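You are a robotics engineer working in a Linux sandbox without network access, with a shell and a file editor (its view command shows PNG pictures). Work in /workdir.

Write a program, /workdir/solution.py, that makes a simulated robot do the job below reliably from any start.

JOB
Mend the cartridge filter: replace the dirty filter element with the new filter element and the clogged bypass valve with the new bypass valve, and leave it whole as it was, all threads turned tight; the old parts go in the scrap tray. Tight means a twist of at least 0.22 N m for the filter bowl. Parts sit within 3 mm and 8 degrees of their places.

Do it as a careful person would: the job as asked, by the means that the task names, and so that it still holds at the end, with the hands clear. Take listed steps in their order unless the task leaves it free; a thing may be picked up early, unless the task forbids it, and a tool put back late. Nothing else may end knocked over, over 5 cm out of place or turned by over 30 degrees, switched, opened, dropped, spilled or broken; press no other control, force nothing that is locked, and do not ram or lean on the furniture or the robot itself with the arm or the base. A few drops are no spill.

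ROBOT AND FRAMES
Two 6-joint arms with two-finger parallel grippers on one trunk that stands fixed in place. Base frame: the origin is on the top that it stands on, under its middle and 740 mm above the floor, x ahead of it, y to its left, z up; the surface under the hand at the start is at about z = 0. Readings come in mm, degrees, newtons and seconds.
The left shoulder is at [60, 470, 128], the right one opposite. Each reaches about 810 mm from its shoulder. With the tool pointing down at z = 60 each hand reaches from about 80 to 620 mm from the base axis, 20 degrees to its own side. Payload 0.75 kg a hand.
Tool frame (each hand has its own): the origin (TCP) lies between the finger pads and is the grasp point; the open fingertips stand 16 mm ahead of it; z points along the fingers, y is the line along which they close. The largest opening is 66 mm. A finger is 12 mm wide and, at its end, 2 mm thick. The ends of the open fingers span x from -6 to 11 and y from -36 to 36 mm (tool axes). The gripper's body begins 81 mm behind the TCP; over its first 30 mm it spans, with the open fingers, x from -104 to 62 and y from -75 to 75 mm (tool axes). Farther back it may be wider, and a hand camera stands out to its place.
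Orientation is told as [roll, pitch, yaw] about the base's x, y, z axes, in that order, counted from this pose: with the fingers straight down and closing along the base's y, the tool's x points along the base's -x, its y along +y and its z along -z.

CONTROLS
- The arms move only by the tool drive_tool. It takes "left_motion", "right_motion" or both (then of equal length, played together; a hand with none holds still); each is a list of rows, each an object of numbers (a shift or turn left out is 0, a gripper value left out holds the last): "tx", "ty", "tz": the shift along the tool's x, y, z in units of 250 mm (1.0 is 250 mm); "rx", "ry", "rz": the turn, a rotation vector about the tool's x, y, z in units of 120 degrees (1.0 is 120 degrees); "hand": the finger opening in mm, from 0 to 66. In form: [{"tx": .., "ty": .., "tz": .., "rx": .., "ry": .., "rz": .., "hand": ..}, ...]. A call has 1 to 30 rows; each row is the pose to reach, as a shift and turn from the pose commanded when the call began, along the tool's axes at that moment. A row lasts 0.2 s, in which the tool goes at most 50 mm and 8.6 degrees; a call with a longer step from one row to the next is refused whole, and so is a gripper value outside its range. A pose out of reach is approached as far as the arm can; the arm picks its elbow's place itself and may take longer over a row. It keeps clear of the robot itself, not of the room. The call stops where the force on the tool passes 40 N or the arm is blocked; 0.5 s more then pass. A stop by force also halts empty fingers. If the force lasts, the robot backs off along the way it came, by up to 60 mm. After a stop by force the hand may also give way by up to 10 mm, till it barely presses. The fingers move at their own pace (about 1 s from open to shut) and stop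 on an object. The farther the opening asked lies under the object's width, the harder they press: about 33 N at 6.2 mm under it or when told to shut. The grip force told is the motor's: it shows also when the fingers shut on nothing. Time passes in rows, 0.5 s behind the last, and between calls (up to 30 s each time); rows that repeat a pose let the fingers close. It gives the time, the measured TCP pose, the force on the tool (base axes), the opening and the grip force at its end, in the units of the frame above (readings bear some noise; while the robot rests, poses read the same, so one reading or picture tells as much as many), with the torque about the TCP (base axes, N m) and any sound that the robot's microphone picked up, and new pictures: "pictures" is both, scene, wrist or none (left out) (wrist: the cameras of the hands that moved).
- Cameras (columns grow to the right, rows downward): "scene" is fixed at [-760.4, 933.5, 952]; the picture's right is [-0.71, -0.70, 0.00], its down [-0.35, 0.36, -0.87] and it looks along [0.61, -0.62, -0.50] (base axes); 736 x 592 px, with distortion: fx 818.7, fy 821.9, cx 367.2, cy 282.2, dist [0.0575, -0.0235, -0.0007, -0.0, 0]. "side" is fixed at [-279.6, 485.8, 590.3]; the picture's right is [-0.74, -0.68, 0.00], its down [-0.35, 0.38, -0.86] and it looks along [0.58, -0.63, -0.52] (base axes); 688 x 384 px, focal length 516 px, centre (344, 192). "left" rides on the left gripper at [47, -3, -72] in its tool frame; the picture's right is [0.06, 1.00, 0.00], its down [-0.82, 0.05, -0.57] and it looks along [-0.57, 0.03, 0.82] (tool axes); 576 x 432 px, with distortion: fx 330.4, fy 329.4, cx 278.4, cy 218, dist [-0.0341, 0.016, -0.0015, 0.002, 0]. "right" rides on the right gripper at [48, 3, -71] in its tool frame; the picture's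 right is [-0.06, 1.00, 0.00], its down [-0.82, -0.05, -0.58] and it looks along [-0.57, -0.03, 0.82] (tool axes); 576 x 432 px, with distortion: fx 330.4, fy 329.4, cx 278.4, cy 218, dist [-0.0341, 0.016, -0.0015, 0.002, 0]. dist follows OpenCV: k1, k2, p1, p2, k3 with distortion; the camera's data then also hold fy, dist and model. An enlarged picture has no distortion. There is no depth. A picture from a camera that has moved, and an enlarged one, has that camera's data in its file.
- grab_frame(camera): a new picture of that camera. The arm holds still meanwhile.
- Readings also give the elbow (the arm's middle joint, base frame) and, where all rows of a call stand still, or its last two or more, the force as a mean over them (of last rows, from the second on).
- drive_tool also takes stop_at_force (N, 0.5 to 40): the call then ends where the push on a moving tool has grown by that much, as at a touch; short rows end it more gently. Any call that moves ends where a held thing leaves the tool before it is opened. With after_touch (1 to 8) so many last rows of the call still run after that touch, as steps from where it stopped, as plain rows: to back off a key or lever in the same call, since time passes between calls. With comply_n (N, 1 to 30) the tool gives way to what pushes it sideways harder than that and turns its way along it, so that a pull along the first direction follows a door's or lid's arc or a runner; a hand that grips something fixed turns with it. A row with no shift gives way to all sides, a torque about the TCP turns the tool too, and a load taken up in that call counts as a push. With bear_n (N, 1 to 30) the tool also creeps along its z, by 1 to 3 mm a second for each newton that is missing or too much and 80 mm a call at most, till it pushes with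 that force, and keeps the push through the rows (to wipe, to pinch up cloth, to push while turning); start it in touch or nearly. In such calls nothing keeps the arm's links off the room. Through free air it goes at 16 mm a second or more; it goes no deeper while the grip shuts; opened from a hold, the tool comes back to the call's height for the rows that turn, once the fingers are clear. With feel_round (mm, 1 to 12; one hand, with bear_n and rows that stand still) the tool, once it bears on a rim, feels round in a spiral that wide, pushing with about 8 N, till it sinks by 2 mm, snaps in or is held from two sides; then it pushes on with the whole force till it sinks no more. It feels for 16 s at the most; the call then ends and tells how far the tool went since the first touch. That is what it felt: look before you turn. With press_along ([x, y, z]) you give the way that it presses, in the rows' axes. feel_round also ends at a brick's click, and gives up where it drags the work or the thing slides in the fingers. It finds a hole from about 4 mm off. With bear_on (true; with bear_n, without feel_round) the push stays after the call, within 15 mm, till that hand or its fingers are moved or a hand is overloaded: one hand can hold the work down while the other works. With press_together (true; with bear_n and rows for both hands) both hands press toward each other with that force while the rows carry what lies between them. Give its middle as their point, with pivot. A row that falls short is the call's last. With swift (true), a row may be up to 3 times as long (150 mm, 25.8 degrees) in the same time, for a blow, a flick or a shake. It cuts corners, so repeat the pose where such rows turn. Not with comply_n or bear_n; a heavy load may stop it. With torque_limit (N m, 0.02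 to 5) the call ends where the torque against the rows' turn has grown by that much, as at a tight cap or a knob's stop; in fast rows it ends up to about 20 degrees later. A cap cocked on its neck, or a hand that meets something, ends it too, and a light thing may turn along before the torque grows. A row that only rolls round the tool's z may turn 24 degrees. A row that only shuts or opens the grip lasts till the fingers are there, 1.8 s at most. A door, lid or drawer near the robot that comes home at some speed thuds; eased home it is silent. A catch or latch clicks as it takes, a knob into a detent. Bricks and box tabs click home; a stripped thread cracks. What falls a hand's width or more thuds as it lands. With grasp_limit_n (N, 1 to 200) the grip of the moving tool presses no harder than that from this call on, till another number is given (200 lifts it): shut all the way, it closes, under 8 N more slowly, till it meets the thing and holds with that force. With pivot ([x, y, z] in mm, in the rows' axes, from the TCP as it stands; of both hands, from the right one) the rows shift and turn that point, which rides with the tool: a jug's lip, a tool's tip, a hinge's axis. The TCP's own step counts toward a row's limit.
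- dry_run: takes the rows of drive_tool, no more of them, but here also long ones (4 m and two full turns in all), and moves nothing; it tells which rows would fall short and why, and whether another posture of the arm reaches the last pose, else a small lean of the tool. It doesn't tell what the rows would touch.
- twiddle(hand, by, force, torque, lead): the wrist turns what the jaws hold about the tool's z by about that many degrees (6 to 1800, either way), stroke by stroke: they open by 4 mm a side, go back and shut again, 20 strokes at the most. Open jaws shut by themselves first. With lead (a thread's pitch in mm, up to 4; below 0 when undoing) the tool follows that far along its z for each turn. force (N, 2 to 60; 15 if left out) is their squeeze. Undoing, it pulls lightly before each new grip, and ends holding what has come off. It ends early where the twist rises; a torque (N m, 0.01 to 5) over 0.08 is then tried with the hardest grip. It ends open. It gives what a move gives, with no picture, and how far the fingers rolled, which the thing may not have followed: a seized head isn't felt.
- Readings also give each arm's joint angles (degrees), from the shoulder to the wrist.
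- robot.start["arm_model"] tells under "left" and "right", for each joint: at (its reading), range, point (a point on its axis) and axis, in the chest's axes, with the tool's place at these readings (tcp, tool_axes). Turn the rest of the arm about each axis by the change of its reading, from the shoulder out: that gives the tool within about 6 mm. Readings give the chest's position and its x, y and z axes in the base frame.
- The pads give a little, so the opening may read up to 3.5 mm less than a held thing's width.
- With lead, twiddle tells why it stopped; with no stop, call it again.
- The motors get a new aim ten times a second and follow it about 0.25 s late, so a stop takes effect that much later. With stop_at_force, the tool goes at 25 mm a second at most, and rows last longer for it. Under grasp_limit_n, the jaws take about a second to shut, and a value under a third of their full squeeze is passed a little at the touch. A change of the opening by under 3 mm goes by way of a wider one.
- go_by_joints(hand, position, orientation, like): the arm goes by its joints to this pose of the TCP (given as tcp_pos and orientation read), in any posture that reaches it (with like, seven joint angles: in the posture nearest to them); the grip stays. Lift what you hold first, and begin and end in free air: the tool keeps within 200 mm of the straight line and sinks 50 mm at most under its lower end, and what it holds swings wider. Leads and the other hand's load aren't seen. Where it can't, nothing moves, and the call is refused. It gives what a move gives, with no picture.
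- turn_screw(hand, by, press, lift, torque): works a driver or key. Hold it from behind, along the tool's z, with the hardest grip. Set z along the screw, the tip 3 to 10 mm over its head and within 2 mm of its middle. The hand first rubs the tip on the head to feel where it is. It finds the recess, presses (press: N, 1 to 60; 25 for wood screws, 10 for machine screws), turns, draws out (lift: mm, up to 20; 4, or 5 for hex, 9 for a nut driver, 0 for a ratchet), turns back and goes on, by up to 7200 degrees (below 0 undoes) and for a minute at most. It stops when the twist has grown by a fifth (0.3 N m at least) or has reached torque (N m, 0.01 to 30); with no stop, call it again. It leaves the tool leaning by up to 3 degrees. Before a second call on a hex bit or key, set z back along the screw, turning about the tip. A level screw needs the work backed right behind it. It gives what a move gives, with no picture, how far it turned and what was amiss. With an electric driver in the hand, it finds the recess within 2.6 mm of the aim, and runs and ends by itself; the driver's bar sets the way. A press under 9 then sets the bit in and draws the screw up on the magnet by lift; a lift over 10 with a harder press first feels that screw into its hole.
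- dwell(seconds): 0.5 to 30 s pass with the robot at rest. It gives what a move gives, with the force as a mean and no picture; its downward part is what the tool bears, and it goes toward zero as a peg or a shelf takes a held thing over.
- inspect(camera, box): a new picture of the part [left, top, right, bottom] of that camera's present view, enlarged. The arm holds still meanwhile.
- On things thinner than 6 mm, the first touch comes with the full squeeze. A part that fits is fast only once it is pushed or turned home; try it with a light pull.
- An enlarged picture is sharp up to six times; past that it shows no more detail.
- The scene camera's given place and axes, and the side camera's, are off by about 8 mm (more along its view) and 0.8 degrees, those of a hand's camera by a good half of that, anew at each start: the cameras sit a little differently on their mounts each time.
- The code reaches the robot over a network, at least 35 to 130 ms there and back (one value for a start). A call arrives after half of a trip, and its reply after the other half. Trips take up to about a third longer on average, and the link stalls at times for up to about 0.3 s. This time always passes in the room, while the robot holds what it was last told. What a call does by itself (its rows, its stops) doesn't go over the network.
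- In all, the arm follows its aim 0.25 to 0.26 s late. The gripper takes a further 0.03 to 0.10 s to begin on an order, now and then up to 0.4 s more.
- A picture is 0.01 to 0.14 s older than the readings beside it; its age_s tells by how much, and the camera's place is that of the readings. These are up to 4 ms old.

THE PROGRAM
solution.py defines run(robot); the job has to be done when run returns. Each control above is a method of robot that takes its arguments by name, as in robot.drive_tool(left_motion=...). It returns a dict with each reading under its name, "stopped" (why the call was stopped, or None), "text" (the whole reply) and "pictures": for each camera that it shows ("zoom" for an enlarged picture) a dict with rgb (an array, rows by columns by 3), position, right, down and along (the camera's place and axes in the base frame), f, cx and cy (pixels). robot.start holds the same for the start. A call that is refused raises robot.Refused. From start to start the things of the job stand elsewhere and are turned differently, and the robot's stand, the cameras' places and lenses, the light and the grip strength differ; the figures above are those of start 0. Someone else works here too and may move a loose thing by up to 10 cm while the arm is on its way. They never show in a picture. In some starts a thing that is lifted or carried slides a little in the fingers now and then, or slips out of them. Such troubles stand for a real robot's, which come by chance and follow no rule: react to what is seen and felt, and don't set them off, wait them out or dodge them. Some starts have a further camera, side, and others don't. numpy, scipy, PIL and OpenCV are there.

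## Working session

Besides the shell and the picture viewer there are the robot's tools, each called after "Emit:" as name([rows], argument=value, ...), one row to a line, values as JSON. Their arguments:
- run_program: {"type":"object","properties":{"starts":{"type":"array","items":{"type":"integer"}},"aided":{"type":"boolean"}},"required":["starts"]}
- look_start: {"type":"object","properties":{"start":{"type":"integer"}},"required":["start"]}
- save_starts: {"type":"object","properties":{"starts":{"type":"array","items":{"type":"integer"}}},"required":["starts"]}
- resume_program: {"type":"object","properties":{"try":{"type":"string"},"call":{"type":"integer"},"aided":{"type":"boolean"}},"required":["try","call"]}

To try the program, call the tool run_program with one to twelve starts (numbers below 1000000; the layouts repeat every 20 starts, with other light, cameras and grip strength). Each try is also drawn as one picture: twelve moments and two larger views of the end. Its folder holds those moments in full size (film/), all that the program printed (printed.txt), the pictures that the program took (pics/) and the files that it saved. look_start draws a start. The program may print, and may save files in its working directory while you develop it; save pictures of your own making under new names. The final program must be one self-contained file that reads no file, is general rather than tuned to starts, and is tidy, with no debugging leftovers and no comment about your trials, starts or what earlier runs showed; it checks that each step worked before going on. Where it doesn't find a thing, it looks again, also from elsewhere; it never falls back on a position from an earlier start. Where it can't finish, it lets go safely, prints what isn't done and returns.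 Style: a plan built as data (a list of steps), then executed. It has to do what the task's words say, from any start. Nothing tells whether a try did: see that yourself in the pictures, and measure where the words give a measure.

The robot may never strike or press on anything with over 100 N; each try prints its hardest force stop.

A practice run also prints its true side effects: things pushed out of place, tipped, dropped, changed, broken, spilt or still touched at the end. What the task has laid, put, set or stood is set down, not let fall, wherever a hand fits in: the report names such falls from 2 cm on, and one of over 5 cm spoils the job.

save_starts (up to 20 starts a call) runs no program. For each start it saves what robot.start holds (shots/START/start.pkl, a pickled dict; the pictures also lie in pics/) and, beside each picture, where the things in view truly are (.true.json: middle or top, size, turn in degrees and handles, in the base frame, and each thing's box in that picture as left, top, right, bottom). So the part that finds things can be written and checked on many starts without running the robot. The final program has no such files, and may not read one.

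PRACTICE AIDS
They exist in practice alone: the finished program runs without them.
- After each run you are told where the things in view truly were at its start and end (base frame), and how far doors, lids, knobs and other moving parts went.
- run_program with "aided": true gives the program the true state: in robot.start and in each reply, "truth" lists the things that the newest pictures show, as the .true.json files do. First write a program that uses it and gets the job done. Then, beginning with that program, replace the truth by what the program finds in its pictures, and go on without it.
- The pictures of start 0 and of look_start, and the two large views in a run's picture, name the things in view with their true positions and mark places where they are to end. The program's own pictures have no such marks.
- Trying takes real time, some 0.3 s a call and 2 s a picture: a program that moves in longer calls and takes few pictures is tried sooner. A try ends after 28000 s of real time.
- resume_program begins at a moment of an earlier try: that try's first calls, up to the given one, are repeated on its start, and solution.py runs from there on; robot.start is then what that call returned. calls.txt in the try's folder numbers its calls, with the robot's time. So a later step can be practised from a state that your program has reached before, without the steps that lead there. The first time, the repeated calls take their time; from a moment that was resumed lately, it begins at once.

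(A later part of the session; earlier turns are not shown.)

```bash
cd /workdir; cat src/50_bench.py src/60_cell.py
```

```text
# ---------------------------------------------------------------------------
# The bench as a map of heights
# ---------------------------------------------------------------------------

CELL = 2.0
EXTENT = np.array([480, 720])
GROUND = lattice((EXTENT[0], CELL), (EXTENT[1], CELL), (0, 1)).reshape(EXTENT[0] + 1, EXTENT[1] + 1, 3)


def cells_of(points):
    index = ((points[..., :2] + EXTENT) / CELL).round().astype(int).clip(0, EXTENT)
    return index[..., 0], index[..., 1]


def heights_of(bodies):
    heights = np.zeros(GROUND.shape[:2], np.float32)
    for solids, frame in bodies:
        for solid in solids:
            if not solid.hollow:
                box = tuple(slice(index.min(), index.max() + 1) for index in cells_of(carry(frame, solid.corners)))
                heights[box] = np.maximum(heights[box], solid.roof(frame, GROUND[box][..., :2]))
    return heights


def depth_in(mask):
    """Each cell's distance from the edge of a region."""
    return CELL * cv2.distanceTransform(mask.astype(np.uint8), cv2.DIST_L2, 5).clip(0, 1000)


def without_specks(mask, radius):
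    return cv2.morphologyEx(mask.astype(np.uint8), cv2.MORPH_OPEN, disc(radius)) > 0


class Bench:
    """Where the bench was seen bare. Everything else that is no known thing counts as a heap."""

    def __init__(self):
        self.votes = np.zeros(GROUND.shape[:2], int)

    def note(self, view):
        votes = without_specks(view.shows("bench"), 2).astype(int) - view.shows("pale")
        votes[[0, -1]] = votes[:, [0, -1]] = 0
        steep = np.linalg.norm(GROUND - view.eye, axis=2) < 1.6 * view.eye[2]
        self.votes += steep * votes[view.pixels_of(GROUND)]

    def explain(self, solids, frame):
        """The ground under and round a known thing holds nothing else."""
        near = depth_in(heights_of([(solids, frame)]) == 0) < 12
        self.votes[near] = np.maximum(self.votes[near], 100)

    def doubt(self, place, radius):
        self.votes[np.linalg.norm((GROUND - place)[..., :2], axis=2) < radius] = 0

    def heaps(self):
        """Their likely heights: the wider, the higher. Gaps in what stands at the back count as filled."""
        covered = without_specks(~without_specks(self.votes > 0, 2), 5)
        backdrop = np.logical_and.accumulate(covered[::-1])[::-1].astype(np.uint8)
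        depth = depth_in(covered | cv2.morphologyEx(backdrop, cv2.MORPH_CLOSE, np.ones((1, 141))))
        return np.where(depth > 0, np.minimum(15 + 1.5 * depth, 250), 0).astype(np.float32)


class Obstacles:
    MARGINS = (1, 4, 8, 14, 20, 30)
    BLOCKED, BRUSHING = -5, 0.05

    def __init__(self, heights):
        self.heights = heights
        grown = [cv2.dilate(heights, disc(max(1, margin / CELL))) + margin for margin in self.MARGINS]
        self.shells = np.stack([cv2.erode(heights, disc(1)) - 1, *grown], -1)

    def room(self, tool, points):
        """The clearance of each of a tool's points. Those far back from the fingertips count as larger."""
        placed = carry(tool, points)
        passed = (placed[:, 2:] > self.shells[cells_of(placed)]).sum(1)
        return np.r_[self.BLOCKED, self.BRUSHING, self.MARGINS][passed] - np.clip(-points[:, 2] / 10, 0, 7)

    def spots(self, level, radius, dislike):
        """Costs and places of flat spots at a level, with room for a thing of this radius."""
        space = depth_in(abs(self.heights - level) < 1.5)
        cost = np.where(space > radius + 6, 30 / np.clip(space - radius, 6, 60) + dislike, np.inf)
        while np.isfinite(cost.min()):
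            cell = np.unravel_index(cost.argmin(), cost.shape)
            yield cost[cell], GROUND[cell] + Z * level
            cost[np.linalg.norm(GROUND - GROUND[cell], axis=2) < (25 if level else 70)] = np.inf


# ---------------------------------------------------------------------------
# Getting about and looking
# ---------------------------------------------------------------------------

def outlooks():
    """Ways for a hand to look at something: (cost, direction from it to the camera, the hand's rotation)."""
    rays = {(-0.33, 0, 1): 0, (-0.45, 0, 1): 0.2, (-0.25, 0.5, 1): 1, (-0.25, -0.5, 1): 1}
    round_about = range(0, 360, 45)
    for zenith, azimuth, yaw, ray in itertools.product((12, 27, 42), round_about, round_about, rays):
        direction = spin(Z * azimuth * DEG) @ spin(Y * zenith * DEG) @ Z
        turn = spin(Z * yaw * DEG) @ POINTING_DOWN
        turn = swing(turn @ ray, -direction) @ turn
        yield rays[ray] + abs(zenith - 27) / 30 + angle_between(turn[:, 2], -Z) ** 2, direction, turn


@dataclass
class Load:
    """What the working hand holds."""
    thing: Thing
    grip: Grip
    hold: np.ndarray  # the thing's pose in the tool frame
    resting: np.ndarray  # the hand's pose at which the thing rests on its place; None once it is lifted clear


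class Workplace:
    """What is known of the bench, and the two arms, of which one works while the other rests."""

    def __init__(self, robot):
        link = Link(robot)
        self.arms = [Arm(link, side) for side in SIDES]
        self.arm, self.load = self.arms[0], None
        self.things = {name: Thing(name, *looks) for name, looks in THINGS.items()}
        self.bench = Bench()
        self.outlooks = [np.array(column) for column in zip(*outlooks())]
        self.chance = np.random.default_rng(0)

    def bodies(self, *without):
        return [(t.shape.solids, t.pose) for t in self.things.values() if t.pose is not None and t not in without]

    def obstacles(self, *without):
        mast = ([drum(55, 0, 600)], self.arm.model.stand)
        bodies = self.bodies(*without, self.load and self.load.thing)
        return Obstacles(np.maximum(heights_of([mast, *bodies]), self.bench.heaps()))

    def outline(self):
        """Points over the working hand and its load, in the tool frame."""
        if not self.load:
            return hand_points(OPEN)
        corners = self.load.thing.shape.corners
        body = np.vstack([corners * (share, share, 1) for share in (1, 0.5)])
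        return np.vstack([hand_points(self.arm.gap), carry(self.load.hold, body)])

    def travel(self, arm, goal):
        """Take a hand to a pose, after the other has gone to rest: by the lowest roomy way, else by a high one."""
        if arm is not self.arm:
            self.travel(self.arm, self.arm.rest)
            self.arm = arm
        obstacles, points, start = self.obstacles(), self.outline(), arm.tool
        pivot = self.load.hold[:3, 3] if self.load else np.zeros(3)

        def is_clear(first, last, need):
            first, last = arm.model.joints(first), arm.model.joints(last)
            return all(arm.linkage.allows(q, passing=True) and obstacles.room(arm.model.tool(q), points).min() >= need
                       for q in [first, *arm.arc(first, last)])
        heights = np.arange(min(start[2, 3], goal[2, 3]), max(start[2, 3], goal[2, 3], 340) + 20, 20)
        detours = [], [arm.rest]
        for need, detour, height in (*itertools.product((12, 4), detours, heights),
                                     *itertools.product((0.5,), detours, heights[::-1])):
            ends = [arm.raised(t, height - t[2, 3], pivot) if height > t[2, 3] else t for t in (start, goal)]
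            way = [ends[0], *detour, ends[1]]
            if all(t is not None for t in ends) and all(is_clear(a, b, need) for a, b in zip(way, way[1:])):
                if way[0] is not start:
                    arm.go(way[0], stride=20)
                arm.go(*way[1:], hand=None if self.load else OPEN)
                if way[-1] is not goal:
                    arm.go(goal, stride=20)
                return
        raise Trouble(f"there is no clear way for the {arm.side} hand")

    def snap(self):
        """A picture from the working hand. It also corrects that arm's calibration and adds to the map."""
        model, head = self.arm.model, self.things[FILTER_HEAD]
        view, q = self.arm.picture()
        if self.load:
            self.load.thing.pose = model.tool(q) @ self.load.hold
        if head.pose is None:
            return view
        solids, others, doubt = head.shape.solids, self.bodies(head), model.doubt(q)
        unsure = np.trace(doubt[:3, :3]) > 4 ** 2
        start = hunt(view, solids, head.pose, others) if unsure else head.pose
        fit = fit_edges([view], solids, head.pose, 4 * doubt, others, (8, 6, 4, 3, 2, 2), start)
        if fit.matched > 0.7 and fit.count > 110:
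            model.learn(lambda values: model.camera(q, values), view, fit)
            self.arm.place_view(view, q)
        elif unsure:
            return view
        self.bench.note(view)
        return view

    def look_at(self, place, radius, thing=None, arm=None, unlike=()):
        """Take a picture of a place from a free and unblocked spot that differs from the views given."""
        probes = place + 0.7 * radius * unit(lattice((1, 1), (1, 1), (0, 1)))
        obstacles, points = self.obstacles(), self.outline()
        costs, directions, turns = self.outlooks
        costs = costs + self.chance.uniform(0, 0.3, len(costs)) + 30 * bool(self.load) * (1 + turns[:, 2, 2])

        def turn_from(turn):
            return Rotation.from_matrix(turn.T @ turns).magnitude()
        for view in unlike:
            costs = costs + 3 * np.exp(6 * (directions @ unit(view.eye - place) - 1))
            costs = costs + 1.5 * np.exp(-turn_from(view.blockers[0][1][:3, :3]) ** 2)
        choices = []
        for hand in [arm or self.arm] if arm or self.load else self.arms:
            now = hand.tool
            for step, farther in enumerate((1, 1.2, 1.45, 1.75, 2.1)):
                spots = place + (130 + 2 * radius) * farther * directions - turns @ hand.model.told_mount[:3, 3]
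                total = (costs + 0.6 * step + 0.3 * turn_from(now[:3, :3]) + (hand is not self.arm)
                         + np.linalg.norm(spots - now[:3, 3], axis=1) / 600)
                choices += [(cost, hand, turn, spot) for cost, turn, spot in zip(total, turns, spots)]
        screens = [(solids, frame) for solids, frame in self.bodies(thing, self.load and self.load.thing)
                   if length((frame[:3, 3] - place)[:2]) > 5]
        best = (np.inf, None, None)
        for cost, hand, turn, spot in sorted(choices, key=lambda choice: choice[0]):
            if cost > best[0] - 0.3:
                break
            tool = pose(turn, spot)
            if hand.reaches(tool) and obstacles.room(tool, points).min() >= 20:
                trial = copy.copy(hand.view)
                hand.place_view(trial, hand.model.joints(tool), hand.gap if self.load else OPEN)
                held = [(self.load.thing.shape.solids, tool @ self.load.hold)] if self.load else []
                cost += 6 * (1 - trial.sees(probes, screens + held).mean())
                best = min(best, (cost, hand, tool), key=lambda choice: choice[0])
        if best[1] is None:
            raise OutOfSight("no hand gets a view of that place")
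        self.travel(*best[1:])
        return self.snap()

    def search(self, thing, views, propped=False):
        """Likenesses and poses of what may be the thing, the best first. It can be in nothing but the filter."""
        others = self.bodies(thing)
        heights = heights_of(others)
        in_front = carry(inverse(self.arm.model.stand), GROUND)[..., 0] > -20
        odds = 1.0 * (in_front & ((heights < 45) | (np.linalg.norm(GROUND, axis=2) < 30)))
        if self.things[FILTER_HEAD].pose is not None:
            odds *= np.maximum(1 - self.bench.heaps() / (60 + 2 * thing.shape.radius), 0)
        if thing.pose is not None:
            odds /= 1 + (np.linalg.norm(GROUND - thing.middle, axis=2) / 200) ** 2
        places = likely_places(thing, views, others, (GROUND + heights[..., None] * Z)[::3, ::3], odds[::3, ::3])
        results = []
        for place in itertools.islice(places, 2 if propped else 5):
            score, frame = best_pose_near(thing, views, others, place, propped)
            middle = carry(frame, thing.shape.middle)
            if middle[2] > heights[cells_of(middle)] or length(middle[:2]) < 25 - thing.shape.radius / 3:
                results.append((score, frame))
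        return sorted(results, key=lambda result: -result[0])

    def sweep(self, near):
        """Wide views of the bench in front of the robot, beginning near a place."""
        places = carry(self.arm.model.stand, lattice((150, 150), (480, 160), (0, 1)) + 280 * X)
        for place in sorted(places, key=lambda p: length(p - near)):
            try:
                view = self.look_at(place, 95)
            except OutOfSight:
                continue
            yield view

    def settled(self, thing, views, frame, guess):
        """A fitted pose, stood exactly upright on what is under it if it nearly is so."""
        shape, others = thing.shape, self.bodies(thing)
        if shape.round and shape.radius * np.sin(tilt_of(frame)) > 2.7:
            return frame
        frame = plumb(frame, shape.middle)
        foot, guessed = (carry(f, shape.corners)[:, 2].min() for f in (frame, guess))
        under = heights_of(others)[cells_of(frame[:3, 3])]
        level = next((z for z in (under, guessed) if abs(z - foot) < 3), foot) if shape.round else 0
        doubt = spread((3, 3, 0.01), (0.01, 0.01, 0.01 if shape.round else 2))
        return fit_edges(views, shape.solids, shift(Z * (level - foot)) @ frame, doubt, others, (4, 3, 2)).pose

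    def examine(self, thing, guess, leads=2):
        """Look at a guessed pose from two sides. If the thing is there or near, note its pose and give the views."""
        shape, views = thing.shape, []
        middle = carry(guess, shape.middle)
        known, thing.pose = thing.pose, guess
        try:
            while len(views) < 2:
                views.append(self.look_at(middle, shape.radius, thing, self.arm if views else None, views))
        except OutOfSight:
            return None
        finally:
            thing.pose = known
        results = [refine(thing, views, guess, self.bodies(thing))]
        for good_enough, propped in ((0.72, False), (0.55, True)):
            if max(score for score, _ in results) < good_enough:
                results += self.search(thing, views, propped)
        results = [(score, length(carry(frame, shape.middle) - middle), frame) for score, frame in results]
        score, away, frame = max(results, key=lambda result: result[0] - np.sqrt(result[1]) / 60)
        if away < 25 and score > 0.55:
            thing.pose = self.settled(thing, views, frame, guess)
            self.bench.explain(shape.solids, thing.pose)
            return views
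        return self.examine(thing, frame, leads=leads - 1) if score > 0.35 and leads else None

    def locate(self, thing):
        """Find a thing: where it was last, else anywhere on the bench. Gives two close views of it."""
        views = thing.pose is not None and self.examine(thing, thing.pose)
        if views:
            return views
        tried = []
        for view in self.sweep(np.zeros(3) if thing.pose is None else thing.middle):
            for score, frame in self.search(thing, [view])[:2]:
                middle = carry(frame, thing.shape.middle)
                if score > 0.35 + 0.15 * sum(length(middle - place) < 40 for place in tried):
                    tried.append(middle)
                    views = self.examine(thing, frame)
                    if views:
                        return views
        raise Trouble(f"the {thing.name} is nowhere to be seen")

    def find_filter(self):
        """Find the filter, make its frame the common one, and calibrate both arms on pictures of it."""
        head = self.things[FILTER_HEAD]
        head.pose, self.bench = None, Bench()
        for arm in self.arms:
            arm.model = Calibration(arm.linkage, arm.model.told_mount)
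            arm.find_fingers()
            arm.go(arm.rest, hand=OPEN)
        leads = (refine(head, [view], hunt(view, head.shape.solids, frame), [])
                 for view in self.sweep(self.chance.normal(280 * X, 30))
                 for score, frame in self.search(head, [view])[:1] if score > 0.35)
        frame = next((frame for score, frame in leads if score > 0.7), None)
        if frame is None:
            raise Trouble("the filter is nowhere to be seen")
        head.pose = np.eye(4)
        self.bench.explain(head.shape.solids, head.pose)
        first, second = sorted(self.arms, key=lambda arm: arm is not self.arm)
        first.model.guessed_stand = inverse(shift(-Z * frame[2, 3]) @ plumb(frame))
        self.snap()
        self.calibrate(first)
        second.model.guessed_stand = first.model.stand
        self.calibrate(second)

    def calibrate(self, arm):
        views = []
        while len(arm.model.sightings) < 8 or not arm.model.knows_fingers:
            if len(views) > len(arm.model.sightings) + 3 or len(views) > 12:
                raise Trouble(f"the {arm.side} hand's camera doesn't make out the filter and the fingers")
            views.append(self.look_at(20 * Z, 80, self.things[FILTER_HEAD], arm, views))
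            if not arm.model.knows_fingers:
                arm.find_fingers()

    def survey(self, wanted, others):
        """Map the bench round the filter, and find the things that the job needs and others that stand there."""
        ring = [spin(Z * angle * DEG) @ X * (150, 220, 0) for angle in range(0, 360, 40)]
        ring.sort(key=lambda place: length(place - self.arm.rest[:3, 3]))
        views = [self.look_at(place, 90) for place in ring]
        for name in sorted((*wanted, *others), key=lambda n: -self.things[n].shape.radius):
            thing = self.things[name]
            score, frame = next(iter(self.search(thing, views)), (0, None))
            if score > 0.55:
                thing.pose = self.settled(thing, views, frame, frame)
                self.bench.explain(thing.shape.solids, thing.pose)
        for name in wanted:
            if self.things[name].pose is None:
                self.locate(self.things[name])
```

```bash
cd /workdir; cat src/70_work.py src/80_job.py
```

```text
# ---------------------------------------------------------------------------
# Where parts go
# ---------------------------------------------------------------------------

@dataclass
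class Seat:
    """A place on the filter's axis, where a part goes in and out straight."""
    level: float
    stations: tuple  # heights above the place at which the part is lined up
    captive: float  # below this height the part can't fall off
    steepest_grip: float

    def placements(self, work, thing, obstacles):
        return [(0, shift(Z * self.level))]

    def holds(self, work, thing):
        miss = thing.middle - thing.shape.middle - Z * self.level
        return length(miss[:2]) < 3 and -9 < miss[2] < 3 and thing.tilt < 6 * DEG


@dataclass
class Surface:
    """Anywhere on the floor of the named thing or, without a name, on the bench."""
    level: float
    name: str = None
    steepest_grip = np.inf

    def placements(self, work, thing, obstacles, lying=False):
        shape = thing.shape
        dislike = np.linalg.norm(GROUND, axis=2) / 150
        if self.name:
            dislike = -np.linalg.norm(GROUND - work.things[self.name].middle, axis=2) / 40
        for other in work.things.values():
            if other.shape.round and other.pose is not None and other is not thing:
                dislike += 3 * np.exp(-(np.linalg.norm((GROUND - other.middle)[..., :2], axis=2) / 110) ** 2)
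        attitudes = [a for a in shape.attitudes(45) if a[0] in shape.lying] if lying else [(0, 0)]
        spots = obstacles.spots(self.level, shape.radius if lying else shape.corners[:, 0].max(), dislike)
        return [(cost, shape.resting(place, *attitude)) for cost, place in itertools.islice(spots, 6 if lying else 12)
                for attitude in attitudes]

    def holds(self, work, thing):
        if not self.name:
            return (thing.middle - thing.shape.middle)[2] < 20 and thing.tilt < 12 * DEG
        container = work.things[self.name]
        corners = carry(inverse(container.pose) @ thing.pose, thing.shape.corners)
        inside = np.all(abs(corners[:, :2]) < container.shape.corners[:, :2].max(0))
        return inside and corners[:, 2].min() < self.level + 4


SEATS = {ELEMENT: Seat(BLOCK_TOP, (52,), 14, 30), VALVE: Seat(77, (15,), 5, 30),
         BOWL: Seat(BLOCK_TOP + THREAD_LENGTH, (82, 59, 9), 12, 0)}
IN_FILTER = "its seat"
IN_TRAY = Surface(4, SCRAP_TRAY)
ON_BENCH = Surface(0)


# ---------------------------------------------------------------------------
# Handling the parts
# ---------------------------------------------------------------------------

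BACKED_OFF = shift(-55 * Z)
GUARDED = {"stop_at_force": 25}


class Mechanic(Workplace):
    def grasps(self, shape, frame, obstacles, steepest=np.inf):
        """For each (arm, grip) that can take or leave a part at this pose: the least cost, and the hand's pose."""
        heading = np.arctan2(frame[1, 2], frame[0, 2])
        level = pose(spin(Z * heading) @ spin(Y * tilt_of(frame)), carry(frame, shape.middle))
        flips = [pose(spin(Y * np.pi * k)) for k in range(1 + shape.reversible)]
        turns = np.arange(0, 360, 30 if abs(frame[2, 2]) > 0.99 else 15) * DEG
        sides = [level @ flip @ pose(spin(Z * turn), -shape.middle) for flip in flips for turn in turns]
        result = {}
        for grip, side in itertools.product([grip for grip in shape.grips if abs(grip.lean) <= steepest], sides):
            tool, points = side @ grip.pose, hand_points(grip.opening)
            slant = angle_between(tool[:3, 2], -Z)
            arms = [arm for arm in self.arms if slant < 65 * DEG and arm.reaches(tool)
                    and arm.reaches(tool @ BACKED_OFF) and arm.reaches(shift(50 * Z) @ tool)]
            if not arms:
                continue
            room = np.min([obstacles.room(tool @ shift(-back * Z), points) for back in (0, 25, 55)], 0)
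            for arm in arms if room.min() > 0 else ():
                q = arm.model.joints(tool)
                cost = ((slant / (30 * DEG)) ** 2 + 1.5 / room.min() + 8 / room[points[:, 2] < -20].min()
                        + (30 * DEG / q[2]) ** 2 + 0.1 * abs(q[5]) + self.chance.uniform(0, 0.1))
                if cost < result.get((arm, grip), (np.inf,))[0]:
                    result[arm, grip] = cost, tool
        return result

    def next_leg(self, thing, goal):
        """The first leg of the cheapest way to the goal, with stops on the bench to change hand or grip.

        Gives the arm, the grip, the hand's poses at both ends, and the goal or stop at which the leg ends.
        """
        shape, obstacles = thing.shape, self.obstacles(thing)
        starts = {(self.arm, self.load.grip): (0, None)} if self.load else self.grasps(shape, thing.pose, obstacles)
        onward = {}

        def offer(grasps, extra, where):
            for key, (cost, tool) in grasps.items():
                if cost + extra < onward.get(key, (np.inf,))[0]:
                    onward[key] = cost + extra, tool, where

        def cheapest(grasps):
            return min(((cost + onward[key][0], key) for key, (cost, _) in grasps.items() if key in onward),
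                       key=lambda choice: choice[0], default=(np.inf, None))
        at_goal = self.obstacles(thing, self.things[FILTER_HEAD]) if isinstance(goal, Seat) else obstacles
        for cost, frame in goal.placements(self, thing, at_goal):
            offer(self.grasps(shape, frame, at_goal, goal.steepest_grip), cost, goal)
        for lying, good_enough in ((False, 12), (True, 30)):
            if starts and cheapest(starts)[0] > good_enough:
                stops = [(cost, self.grasps(shape, frame, obstacles))
                         for cost, frame in ON_BENCH.placements(self, thing, obstacles, lying)]
                for cost, grasps in stops * 2:
                    offer(grasps, cheapest(grasps)[0] + cost + 6, ON_BENCH)
        key = cheapest(starts)[1]
        if key is None:
            raise Trouble(f"no hand can take the {thing.name} from where it is to where it has to go")
        return (*key, starts[key][1], *onward[key][1:])

    def pinch(self, thing, grip):
        """Shut the fingers on a part; on the bowl's hexagon, turn until they lie on two flats."""
        arm = self.arm
        arm.grip(0)
        if thing.shape is BOWL and grip.lean == 0:
            turn = 30 * DEG - np.arccos(min(1.0, (arm.gap + 0.9) / 40))
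            for angle in (turn, -2 * turn):
                if 35.5 < arm.gap < 41:
                    arm.grip(grip.opening)
                    arm.roll(angle)
                    arm.grip(0)
        if not -4 < arm.gap - grip.width < 4.5:
            raise Trouble(f"the fingers missed the {thing.name}")

    def let_go(self, opening):
        self.load = None
        self.arm.grip(opening)
        self.arm.move(self.arm.tool @ BACKED_OFF, stride=10, touching=True)

    def note_load(self, thing, grip, tool):
        """Note that the hand took a part at this pose; shutting has centred it between the fingers."""
        hold = inverse(grip.pose)
        miss = carry(inverse(tool), thing.middle) - carry(hold, thing.shape.middle)
        self.load = Load(thing, grip, shift(miss * (1, 0, 1)) @ hold, tool)

    def draw_out(self):
        """Lift a load that isn't free yet: straight off the filter if it sits there, else off the ground."""
        arm, load = self.arm, self.load
        if not load or load.resting is None:
            return
        shape = load.thing.shape
        on_filter = length(carry(load.resting @ load.hold, shape.middle)[:2]) < 15
        for rise in SEATS[shape].stations[::-1] if on_filter else (25,):
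            higher = arm.raised(load.resting, rise + 3, load.hold[:3, 3])
            if higher is None:
                raise Trouble(f"the {arm.side} arm can't lift the {load.thing.name}")
            if higher[2, 3] > arm.tool[2, 3]:
                arm.go(higher, stride=8, touching=True)
        load.resting = None

    def pick(self, thing, views, arm, grip, tool):
        self.travel(arm, tool @ BACKED_OFF)
        view, others, before = self.snap(), self.bodies(thing), thing.pose
        score, frame = refine(thing, [*views, view], before, others)
        seen = likeness(thing, view, frame, others)
        if seen is not None and seen < 0.4:
            raise Trouble(f"the {thing.name} has moved")
        thing.pose = self.settled(thing, [*views, view], frame, before)
        tool = thing.pose @ inverse(before) @ tool
        arm.go(tool @ shift(-33 * Z), stride=15, hand=grip.opening)
        arm.settle(tool @ shift(-33 * Z), across=1.2, height=2)
        try:
            arm.go(tool, stride=5, touching=True, **GUARDED)
            arm.settle(tool)
            self.pinch(thing, grip)
        except Trouble:
            self.let_go(max(grip.opening, min(OPEN, arm.gap + 10)))
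            raise
        self.note_load(thing, grip, arm.tool)

    def check_hold(self):
        """See that the load is still there, and how it has slid in the fingers."""
        load, view = self.load, self.snap()
        thing = load.thing
        if self.has_lost_load():
            raise Trouble(f"the {thing.name} slipped out of the fingers")
        load.hold = seen_hold(thing.shape, view, self.arm.tool, load.hold, self.bodies(thing))

    def has_lost_load(self):
        return self.arm.gap < self.load.grip.width - 6

    def check_spot(self, thing, frame):
        """Look whether the place on the bench that is meant for a part is still free."""
        middle, radius = carry(frame, thing.shape.middle) * (1, 1, 0), thing.shape.corners[:, 0].max() + 5
        view = self.look_at(middle, 60)
        probes = middle + lattice((radius, 3), (radius, 3), (0, 1))
        probes = probes[(np.linalg.norm(probes - middle, axis=1) < radius) & view.sees(probes, self.bodies(), 4)]
        if np.sum(~view.shows("bench", "yellow")[view.pixels_of(probes)]) > 40:
            self.bench.doubt(middle, radius)
            raise Trouble(f"something lies where the {thing.name} was to stand")

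    def hover(self, frame, height):
        """Carry the load to above a pose. Gives the hand's pose that would put it there."""
        arm, load = self.arm, self.load
        above = arm.raised(frame @ inverse(load.hold), height, load.hold[:3, 3])
        if above is None:
            raise Trouble(f"the {arm.side} arm can't reach there with the {load.thing.name}")
        self.travel(arm, above)
        self.check_hold()
        return frame @ inverse(load.hold)

    def set_down(self, frame, where):
        arm, load = self.arm, self.load
        tool = self.hover(frame, 45)
        if where.name:
            container = self.things[where.name]
            fit = fit_edges([arm.view], container.shape.solids, container.pose, spread(2, 1), self.bodies(container))
            if fit.count > 40 and fit.matched < 0.35:
                raise Trouble(f"the {where.name} has moved")
        load.resting = tool
        arm.go(shift(9 * Z) @ tool, stride=5, touching=True, **GUARDED)
        arm.move(shift(-3.5 * Z) @ tool, stride=3, touching=True, **GUARDED)
        if arm.tool[2, 3] > tool[2, 3] + 14:
            raise Trouble(f"something is in the way under the {load.thing.name}")
        load.thing.pose = shift((arm.tool[:3, 3] - tool[:3, 3]) * (1, 1, 0)) @ frame
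        self.let_go(load.grip.opening)

    def insert(self, frame, seat):
        """Lower the load into its seat, and feel round for the opening where it catches."""
        arm, load = self.arm, self.load
        tool = load.resting = self.hover(frame, seat.stations[0] + 12)
        for rise in seat.stations:
            station = arm.raised(tool, rise, load.hold[:3, 3], most=12)
            if station is None:
                raise Trouble(f"the {load.thing.name} has turned too far in the fingers")
            arm.go(station, stride=5, touching=True, **GUARDED)
            arm.settle(station, height=2)
        for rise in [r for r in (seat.stations[-1] - 10, seat.stations[-1] - 18, 8) if 2 < r < rise - 9] + [-3]:
            arm.move(shift(rise * Z) @ tool, stride=3, touching=True, **GUARDED)
            if arm.tool[2, 3] - tool[2, 3] > max(rise, 0) + 3.5:
                down = (arm.tool[:3, :3].T @ -Z).round(4).tolist()
                arm.drive([arm.aim] * 3, bear_n=6, feel_round=7, press_along=down)
                if arm.tool[2, 3] - tool[2, 3] < seat.captive:
                    break
                if arm.tool[2, 3] - tool[2, 3] > rise + 5:
                    raise Trouble(f"the {load.thing.name} doesn't go into its seat")
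        load.thing.pose = frame
        self.let_go(load.grip.opening)

    def bring(self, name, goal):
        """Take a part to its goal, and see that it is there. One that has fallen into the tray is set down anew."""
        thing = self.things[name]
        goal = SEATS[thing.shape] if goal is IN_FILTER else goal
        for _ in range(6):
            self.draw_out()
            if goal is IN_TRAY:
                self.locate(self.things[goal.name])
            if not self.load:
                views = self.locate(thing)
                if goal.holds(self, thing) and not (thing.has_fallen and goal is IN_TRAY):
                    return
                thing.has_fallen = False
            arm, grip, start, end, where = self.next_leg(thing, goal)
            frame = end @ inverse(grip.pose)
            if where is ON_BENCH:
                self.check_spot(thing, frame)
            if not self.load:
                self.pick(thing, views, arm, grip, start)
                self.draw_out()
            (self.insert if isinstance(where, Seat) else self.set_down)(frame, where)
        raise Trouble(f"the {name} doesn't stay where it is put")

    def reach_hexagon(self):
        """Look at the bowl on the filter, and bring the handier arm over it. Gives its height on the thread."""
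        bowl = self.things[FILTER_BOWL]
        self.locate(bowl)
        grasps = self.grasps(BOWL, shift(Z * bowl.pose[2, 3]), self.obstacles(bowl), steepest=0)
        if not grasps or not SEATS[BOWL].holds(self, bowl):
            raise Trouble("the filter bowl isn't on its thread within reach")
        (arm, _), (_, tool) = min(grasps.items(), key=lambda item: item[1][0])
        self.travel(arm, tool @ BACKED_OFF)
        self.snap()
        return bowl.pose[2, 3] - BLOCK_TOP

    def on_hexagon(self, rise):
        """The hand's pose, as it is rolled now, on the bowl at this height on the thread."""
        return pose(plumb(self.arm.tool)[:3, :3], Z * (BLOCK_TOP + rise + HEXAGON.pose[2, 3]))

    def take_hexagon(self, rise, roll):
        """Let the bowl go, roll the wrist to about this angle by whole flats, and take hold again."""
        arm = self.arm
        arm.grip(HEXAGON.opening)
        arm.go(self.on_hexagon(rise + 5), stride=5, **GUARDED)
        arm.roll(np.round((roll - arm.q[5]) / (60 * DEG)) * 60 * DEG)
        arm.settle(self.on_hexagon(rise), across=1)
        self.pinch(self.things[FILTER_BOWL], HEXAGON)

    def stroke(self, way, rise, **options):
        """Turn the bowl through the wrist's range, in (1) or out (-1). Gives its new height, and why it stopped."""
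        arm, on_thread = self.arm, np.clip(rise, 0, THREAD_LENGTH)
        self.take_hexagon(on_thread, -way * 120 * DEG)
        arm.move(self.on_hexagon(on_thread - way), touching=True)
        before = arm.q[5]
        stopped = arm.roll(way * 155 * DEG - before, **options)
        return rise - (arm.q[5] - before) / (2 * np.pi) * THREAD_PITCH, stopped

    def unscrew(self):
        """Undo the bowl until a light pull lifts it. Ends holding it."""
        bowl, head = self.things[FILTER_BOWL], self.things[FILTER_HEAD]
        if head.shape is FILTER:
            head.shape, bowl.pose = HEAD, shift(Z * BLOCK_TOP)
            for name in (OLD_ELEMENT, OLD_VALVE):
                self.things[name].pose = shift(Z * SEATS[self.things[name].shape].level)
        rise, arm = self.reach_hexagon(), self.arm
        for _ in range(9):
            rise, _ = self.stroke(-1, rise)
            if rise > THREAD_LENGTH + 0.4:
                self.take_hexagon(THREAD_LENGTH, 0)
                tool = arm.tool
                arm.move(shift(12 * Z) @ tool, stride=3, touching=True, stop_at_force=20)
                if arm.tool[2, 3] > tool[2, 3] + 4.5:
                    bowl.pose = shift(Z * SEATS[BOWL].level)
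                    return self.note_load(bowl, HEXAGON, tool)
                arm.move(tool, stride=3, touching=True)
        raise Trouble("the filter bowl doesn't come off its thread")

    def tighten(self):
        """Screw the bowl down until the twist is well over the least asked, and see that it has closed."""
        bowl = self.things[FILTER_BOWL]
        rise, arm, drags = self.reach_hexagon(), self.arm, []

        def twist():
            return arm.read("moment")[2] - np.median(drags or [0.05])
        for _ in range(8):
            rise, stopped = self.stroke(1, rise, step=8 * DEG, torque_limit=0.15)
            if twist() > 0.15 or (stopped and rise < 1):
                break
            drags.append(arm.read("moment")[2])
        self.take_hexagon(max(rise, 0), 0)
        for _ in range(24):
            arm.roll(2.5 * DEG, step=1.3 * DEG)
            reached = twist()
            if reached > TIGHT:
                break
        self.let_go(HEXAGON.opening)
        bowl.pose = shift(Z * BLOCK_TOP)
        _, bowl.pose = refine(bowl, self.locate(bowl), bowl.pose, self.bodies(bowl))
        if reached < TIGHT or length(bowl.pose[:3, 3] - Z * BLOCK_TOP) > 2.5:
            raise Trouble("the filter bowl isn't screwed down tight")

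    def recover(self):
        """After trouble: note a load that is gone, and open a hand that has none."""
        arm, load = self.arm, self.load
        if load and self.has_lost_load():
            thing = load.thing
            below = carry(arm.tool @ load.hold, thing.shape.middle) * (1, 1, 0)
            seated = length(below) < 8
            level = SEATS[thing.shape].level if seated else heights_of(self.bodies(thing))[cells_of(below)]
            thing.pose, thing.has_fallen, self.load = thing.shape.resting(below + Z * level), True, None
        elif not load and arm.read("grip_force") > 5 and arm.gap > 5:
            self.let_go(min(OPEN, arm.gap + 15))

    def set_load_aside(self):
        if self.load:
            self.draw_out()
            _, grip, _, end, _ = self.next_leg(self.load.thing, ON_BENCH)
            self.set_down(end @ inverse(grip.pose), ON_BENCH)

    def stand_clear(self):
        """Take the hand away. A load for which there was no place is first lowered onto what is under it."""
        arm = self.arm
        if self.load:
            points = carry(arm.tool, self.outline())
            room = np.min(points[:, 2] - heights_of(self.bodies(self.load.thing))[cells_of(points)])
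            arm.move(shift(-(room + 3) * Z) @ arm.tool, stride=3, touching=True, stop_at_force=15)
            self.let_go(self.load.grip.opening)
        self.travel(arm, arm.rest)


# ---------------------------------------------------------------------------
# The job
# ---------------------------------------------------------------------------

PLAN = [
    ("find the filter", Mechanic.find_filter),
    ("find the scrap tray and the new parts", Mechanic.survey, (SCRAP_TRAY, NEW_ELEMENT, NEW_VALVE), (PARTS_RACK,)),
    ("have the new bypass valve stand upright", Mechanic.bring, NEW_VALVE, ON_BENCH),
    ("have the new filter element stand upright", Mechanic.bring, NEW_ELEMENT, ON_BENCH),
    ("unscrew the filter bowl", Mechanic.unscrew),
    ("stand the filter bowl on the bench", Mechanic.bring, FILTER_BOWL, ON_BENCH),
    ("put the clogged bypass valve in the scrap tray", Mechanic.bring, OLD_VALVE, IN_TRAY),
    ("put the dirty filter element in the scrap tray", Mechanic.bring, OLD_ELEMENT, IN_TRAY),
    ("fit the new filter element", Mechanic.bring, NEW_ELEMENT, IN_FILTER),
    ("fit the new bypass valve", Mechanic.bring, NEW_VALVE, IN_FILTER),
    ("put the filter bowl back", Mechanic.bring, FILTER_BOWL, IN_FILTER),
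    ("screw the filter bowl tight", Mechanic.tighten),
    ("see that the clogged bypass valve is still in the tray", Mechanic.bring, OLD_VALVE, IN_TRAY),
    ("see that the dirty filter element is still in the tray", Mechanic.bring, OLD_ELEMENT, IN_TRAY),
]
ENDING = [
    ("set down what is still held", Mechanic.set_load_aside),
    ("take the hands clear", Mechanic.stand_clear),
]
ATTEMPTS = 6


def attempt(mechanic, action, *arguments):
    """Do one step, trying again after trouble. Gives the last trouble, or None if it worked."""
    last = None
    for _ in range(ATTEMPTS):
        try:
            mechanic.recover()
            action(mechanic, *arguments)
            return None
        except Trouble as trouble:
            last = trouble
    return last


def run(robot):
    mechanic = Mechanic(robot)
    for number, (_, *step) in enumerate(PLAN):
        trouble = attempt(mechanic, *step)
        if trouble:
            print(f"Stopped: {trouble}. Not done: {'; '.join(words for words, *_ in PLAN[number:])}.")
            break
    for words, *step in ENDING:
        trouble = attempt(mechanic, *step)
        if trouble:
            print(f"Could not {words}: {trouble}.")
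```

View /workdir/runs/032_start7016/film.png

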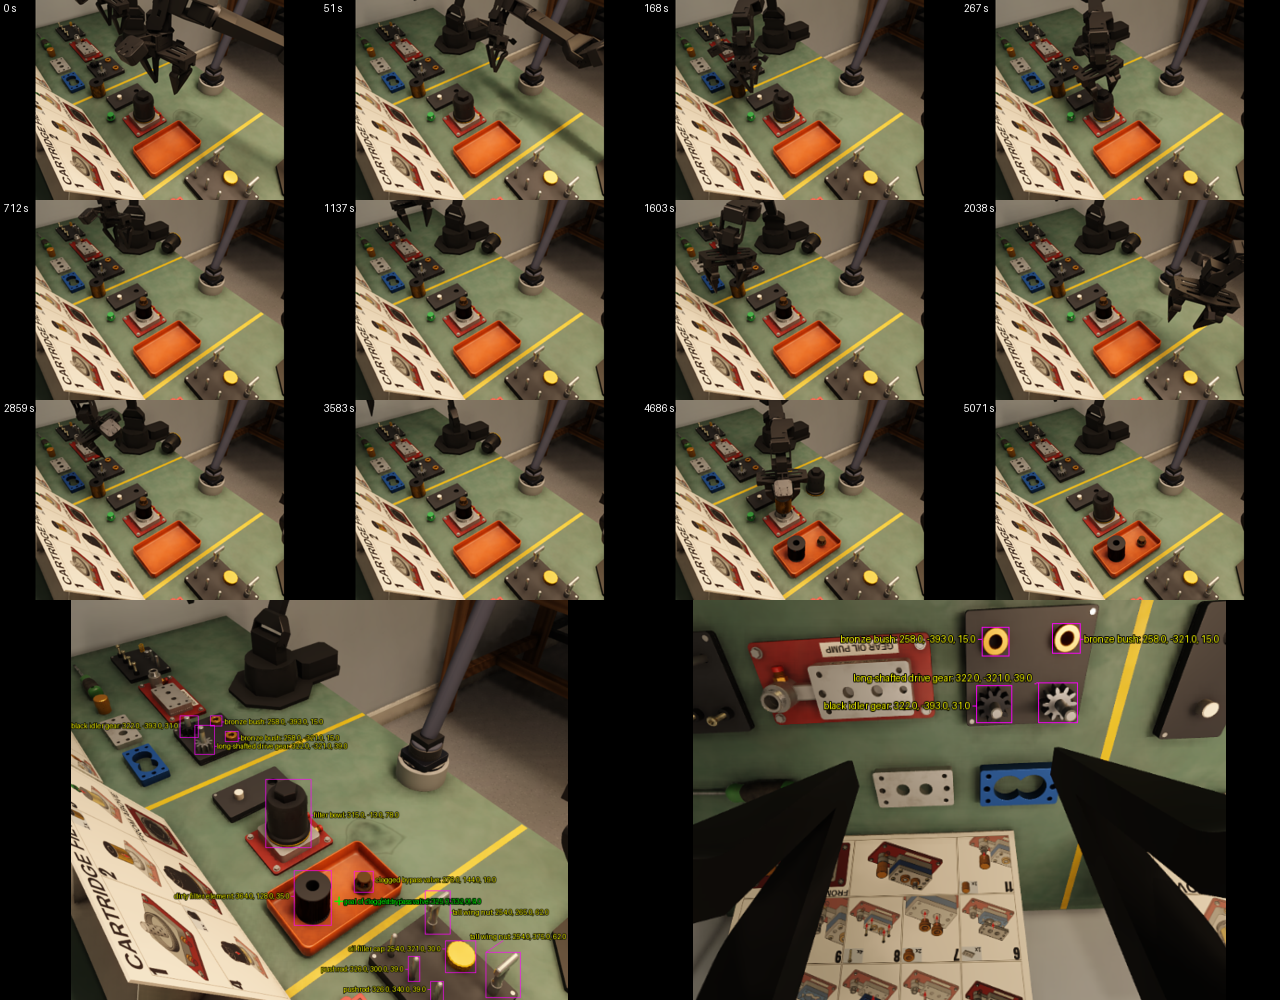

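```bash
cd /workdir; ls runs/032_start7016/pics | wc -l; ls runs/032_start7016/pics | head -100 | tr '\n' ' '; echo; awk '$2>250 && $2<520' runs/032_start7016/calls.txt | tr '\n' ';'; ls runs/032_start7016/film; cat mont.py; cat mk.sh
```

```text
712
000_left.json 000_left.png 000_right.json 000_right.png 000_scene.json 000_scene.png 000_side.json 000_side.png 001_left.json 001_left.png 004_right.json 004_right.png 008_left.json 008_left.png 009_left.json 009_left.png 012_left.json 012_left.png 016_left.json 016_left.png 019_left.json 019_left.png 023_left.json 023_left.png 026_left.json 026_left.png 029_left.json 029_left.png 035_right.json 035_right.png 038_right.json 038_right.png 041_right.json 041_right.png 044_right.json 044_right.png 048_right.json 048_right.png 051_right.json 051_right.png 053_right.json 053_right.png 056_right.json 056_right.png 058_right.json 058_right.png 061_right.json 061_right.png 063_right.json 063_right.png 066_right.json 066_right.png 068_right.json 068_right.png 071_right.json 071_right.png 073_right.json 073_right.png 075_right.json 075_right.png 079_right.json 079_right.png 085_right.json 085_right.png 087_right.json 087_right.png 090_right.json 090_right.png 092_right.json 092_right.png 094_right.json 094_right.png 097_right.json 097_right.png 1025_right.json 1025_right.png 1028_right.json 1028_right.png 1030_right.json 1030_right.png 1032_right.json 1032_right.png 1034_right.json 1034_right.png 1036_right.json 1036_right.png 1038_right.json 1038_right.png 1040_right.json 1040_right.png 1042_right.json 1042_right.png 1044_right.json 1044_right.png 159_right.json 159_right.png 161_right.json 161_right.png 164_right.json 164_right.png 
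100 250.3 s drive_tool;101 251.6 s drive_tool;102 252.4 s drive_tool;103 253.6 s drive_tool;104 254.9 s drive_tool;105 258.5 s drive_tool;106 259.2 s drive_tool;107 260.2 s drive_tool;108 261.8 s drive_tool;109 265.6 s drive_tool;110 267.0 s drive_tool;111 268.4 s drive_tool;112 269.1 s drive_tool;113 270.3 s drive_tool;114 271.6 s drive_tool;115 275.2 s drive_tool;116 276.0 s drive_tool;117 277.1 s drive_tool;118 278.5 s drive_tool;119 281.2 s drive_tool;120 282.5 s drive_tool;121 283.3 s drive_tool;122 284.5 s drive_tool;123 286.6 s drive_tool;124 289.2 s drive_tool;125 291.0 s drive_tool;126 294.4 s drive_tool;127 298.3 s drive_tool;128 300.2 s drive_tool;129 300.3 s grab_frame;130 306.4 s drive_tool;131 306.4 s grab_frame;132 339.0 s drive_tool;133 339.1 s grab_frame;134 345.6 s drive_tool;135 345.6 s grab_frame;136 382.2 s drive_tool;137 385.2 s drive_tool;138 385.2 s grab_frame;139 394.2 s drive_tool;140 394.2 s grab_frame;141 398.9 s drive_tool;142 399.0 s grab_frame;143 435.6 s drive_tool;144 439.3 s drive_tool;145 439.4 s grab_frame;146 446.5 s drive_tool;147 448.6 s drive_tool;148 448.7 s grab_frame;149 481.3 s drive_tool;150 481.3 s grab_frame;151 486.6 s drive_tool;152 486.6 s grab_frame;153 498.1 s drive_tool;154 498.2 s grab_frame;155 503.1 s drive_tool;156 503.2 s grab_frame;00_0s.png
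01_51s.png
02_168s.png
03_267s.png
04_712s.png
05_1137s.png
06_1603s.png
07_2038s.png
08_2859s.png
09_3583s.png
10_4686s.png
11_5071s.png
import sys,cv2,numpy as np
def mont(ims,cols,scale=1.0,labels=None):
    ims=[cv2.resize(i,None,fx=scale,fy=scale,interpolation=cv2.INTER_AREA if scale<1 else cv2.INTER_CUBIC) for i in ims]
    h=max(i.shape[0] for i in ims);w=max(i.shape[1] for i in ims)
    rows=(len(ims)+cols-1)//cols
    o=np.zeros((rows*h,cols*w,3),np.uint8)
    for k,i in enumerate(ims):
        r,c=divmod(k,cols);o[r*h:r*h+i.shape[0],c*w:c*w+i.shape[1]]=i
        if labels: cv2.putText(o,labels[k],(c*w+4,r*h+16),0,0.5,(0,255,255),1)
    return o
if __name__=='__main__':
    out,cols,scale=sys.argv[1],int(sys.argv[2]),float(sys.argv[3]);fs=sys.argv[4:]
    cv2.imwrite(out,mont([cv2.imread(f) for f in fs],cols,scale,[f[-28:] for f in fs]))
#!/bin/bash
cat src/*.py exp/dev.py exp/hooks.py "$@" > solution.py; python3 -c "
import ast;ast.parse(open('solution.py').read())"
```

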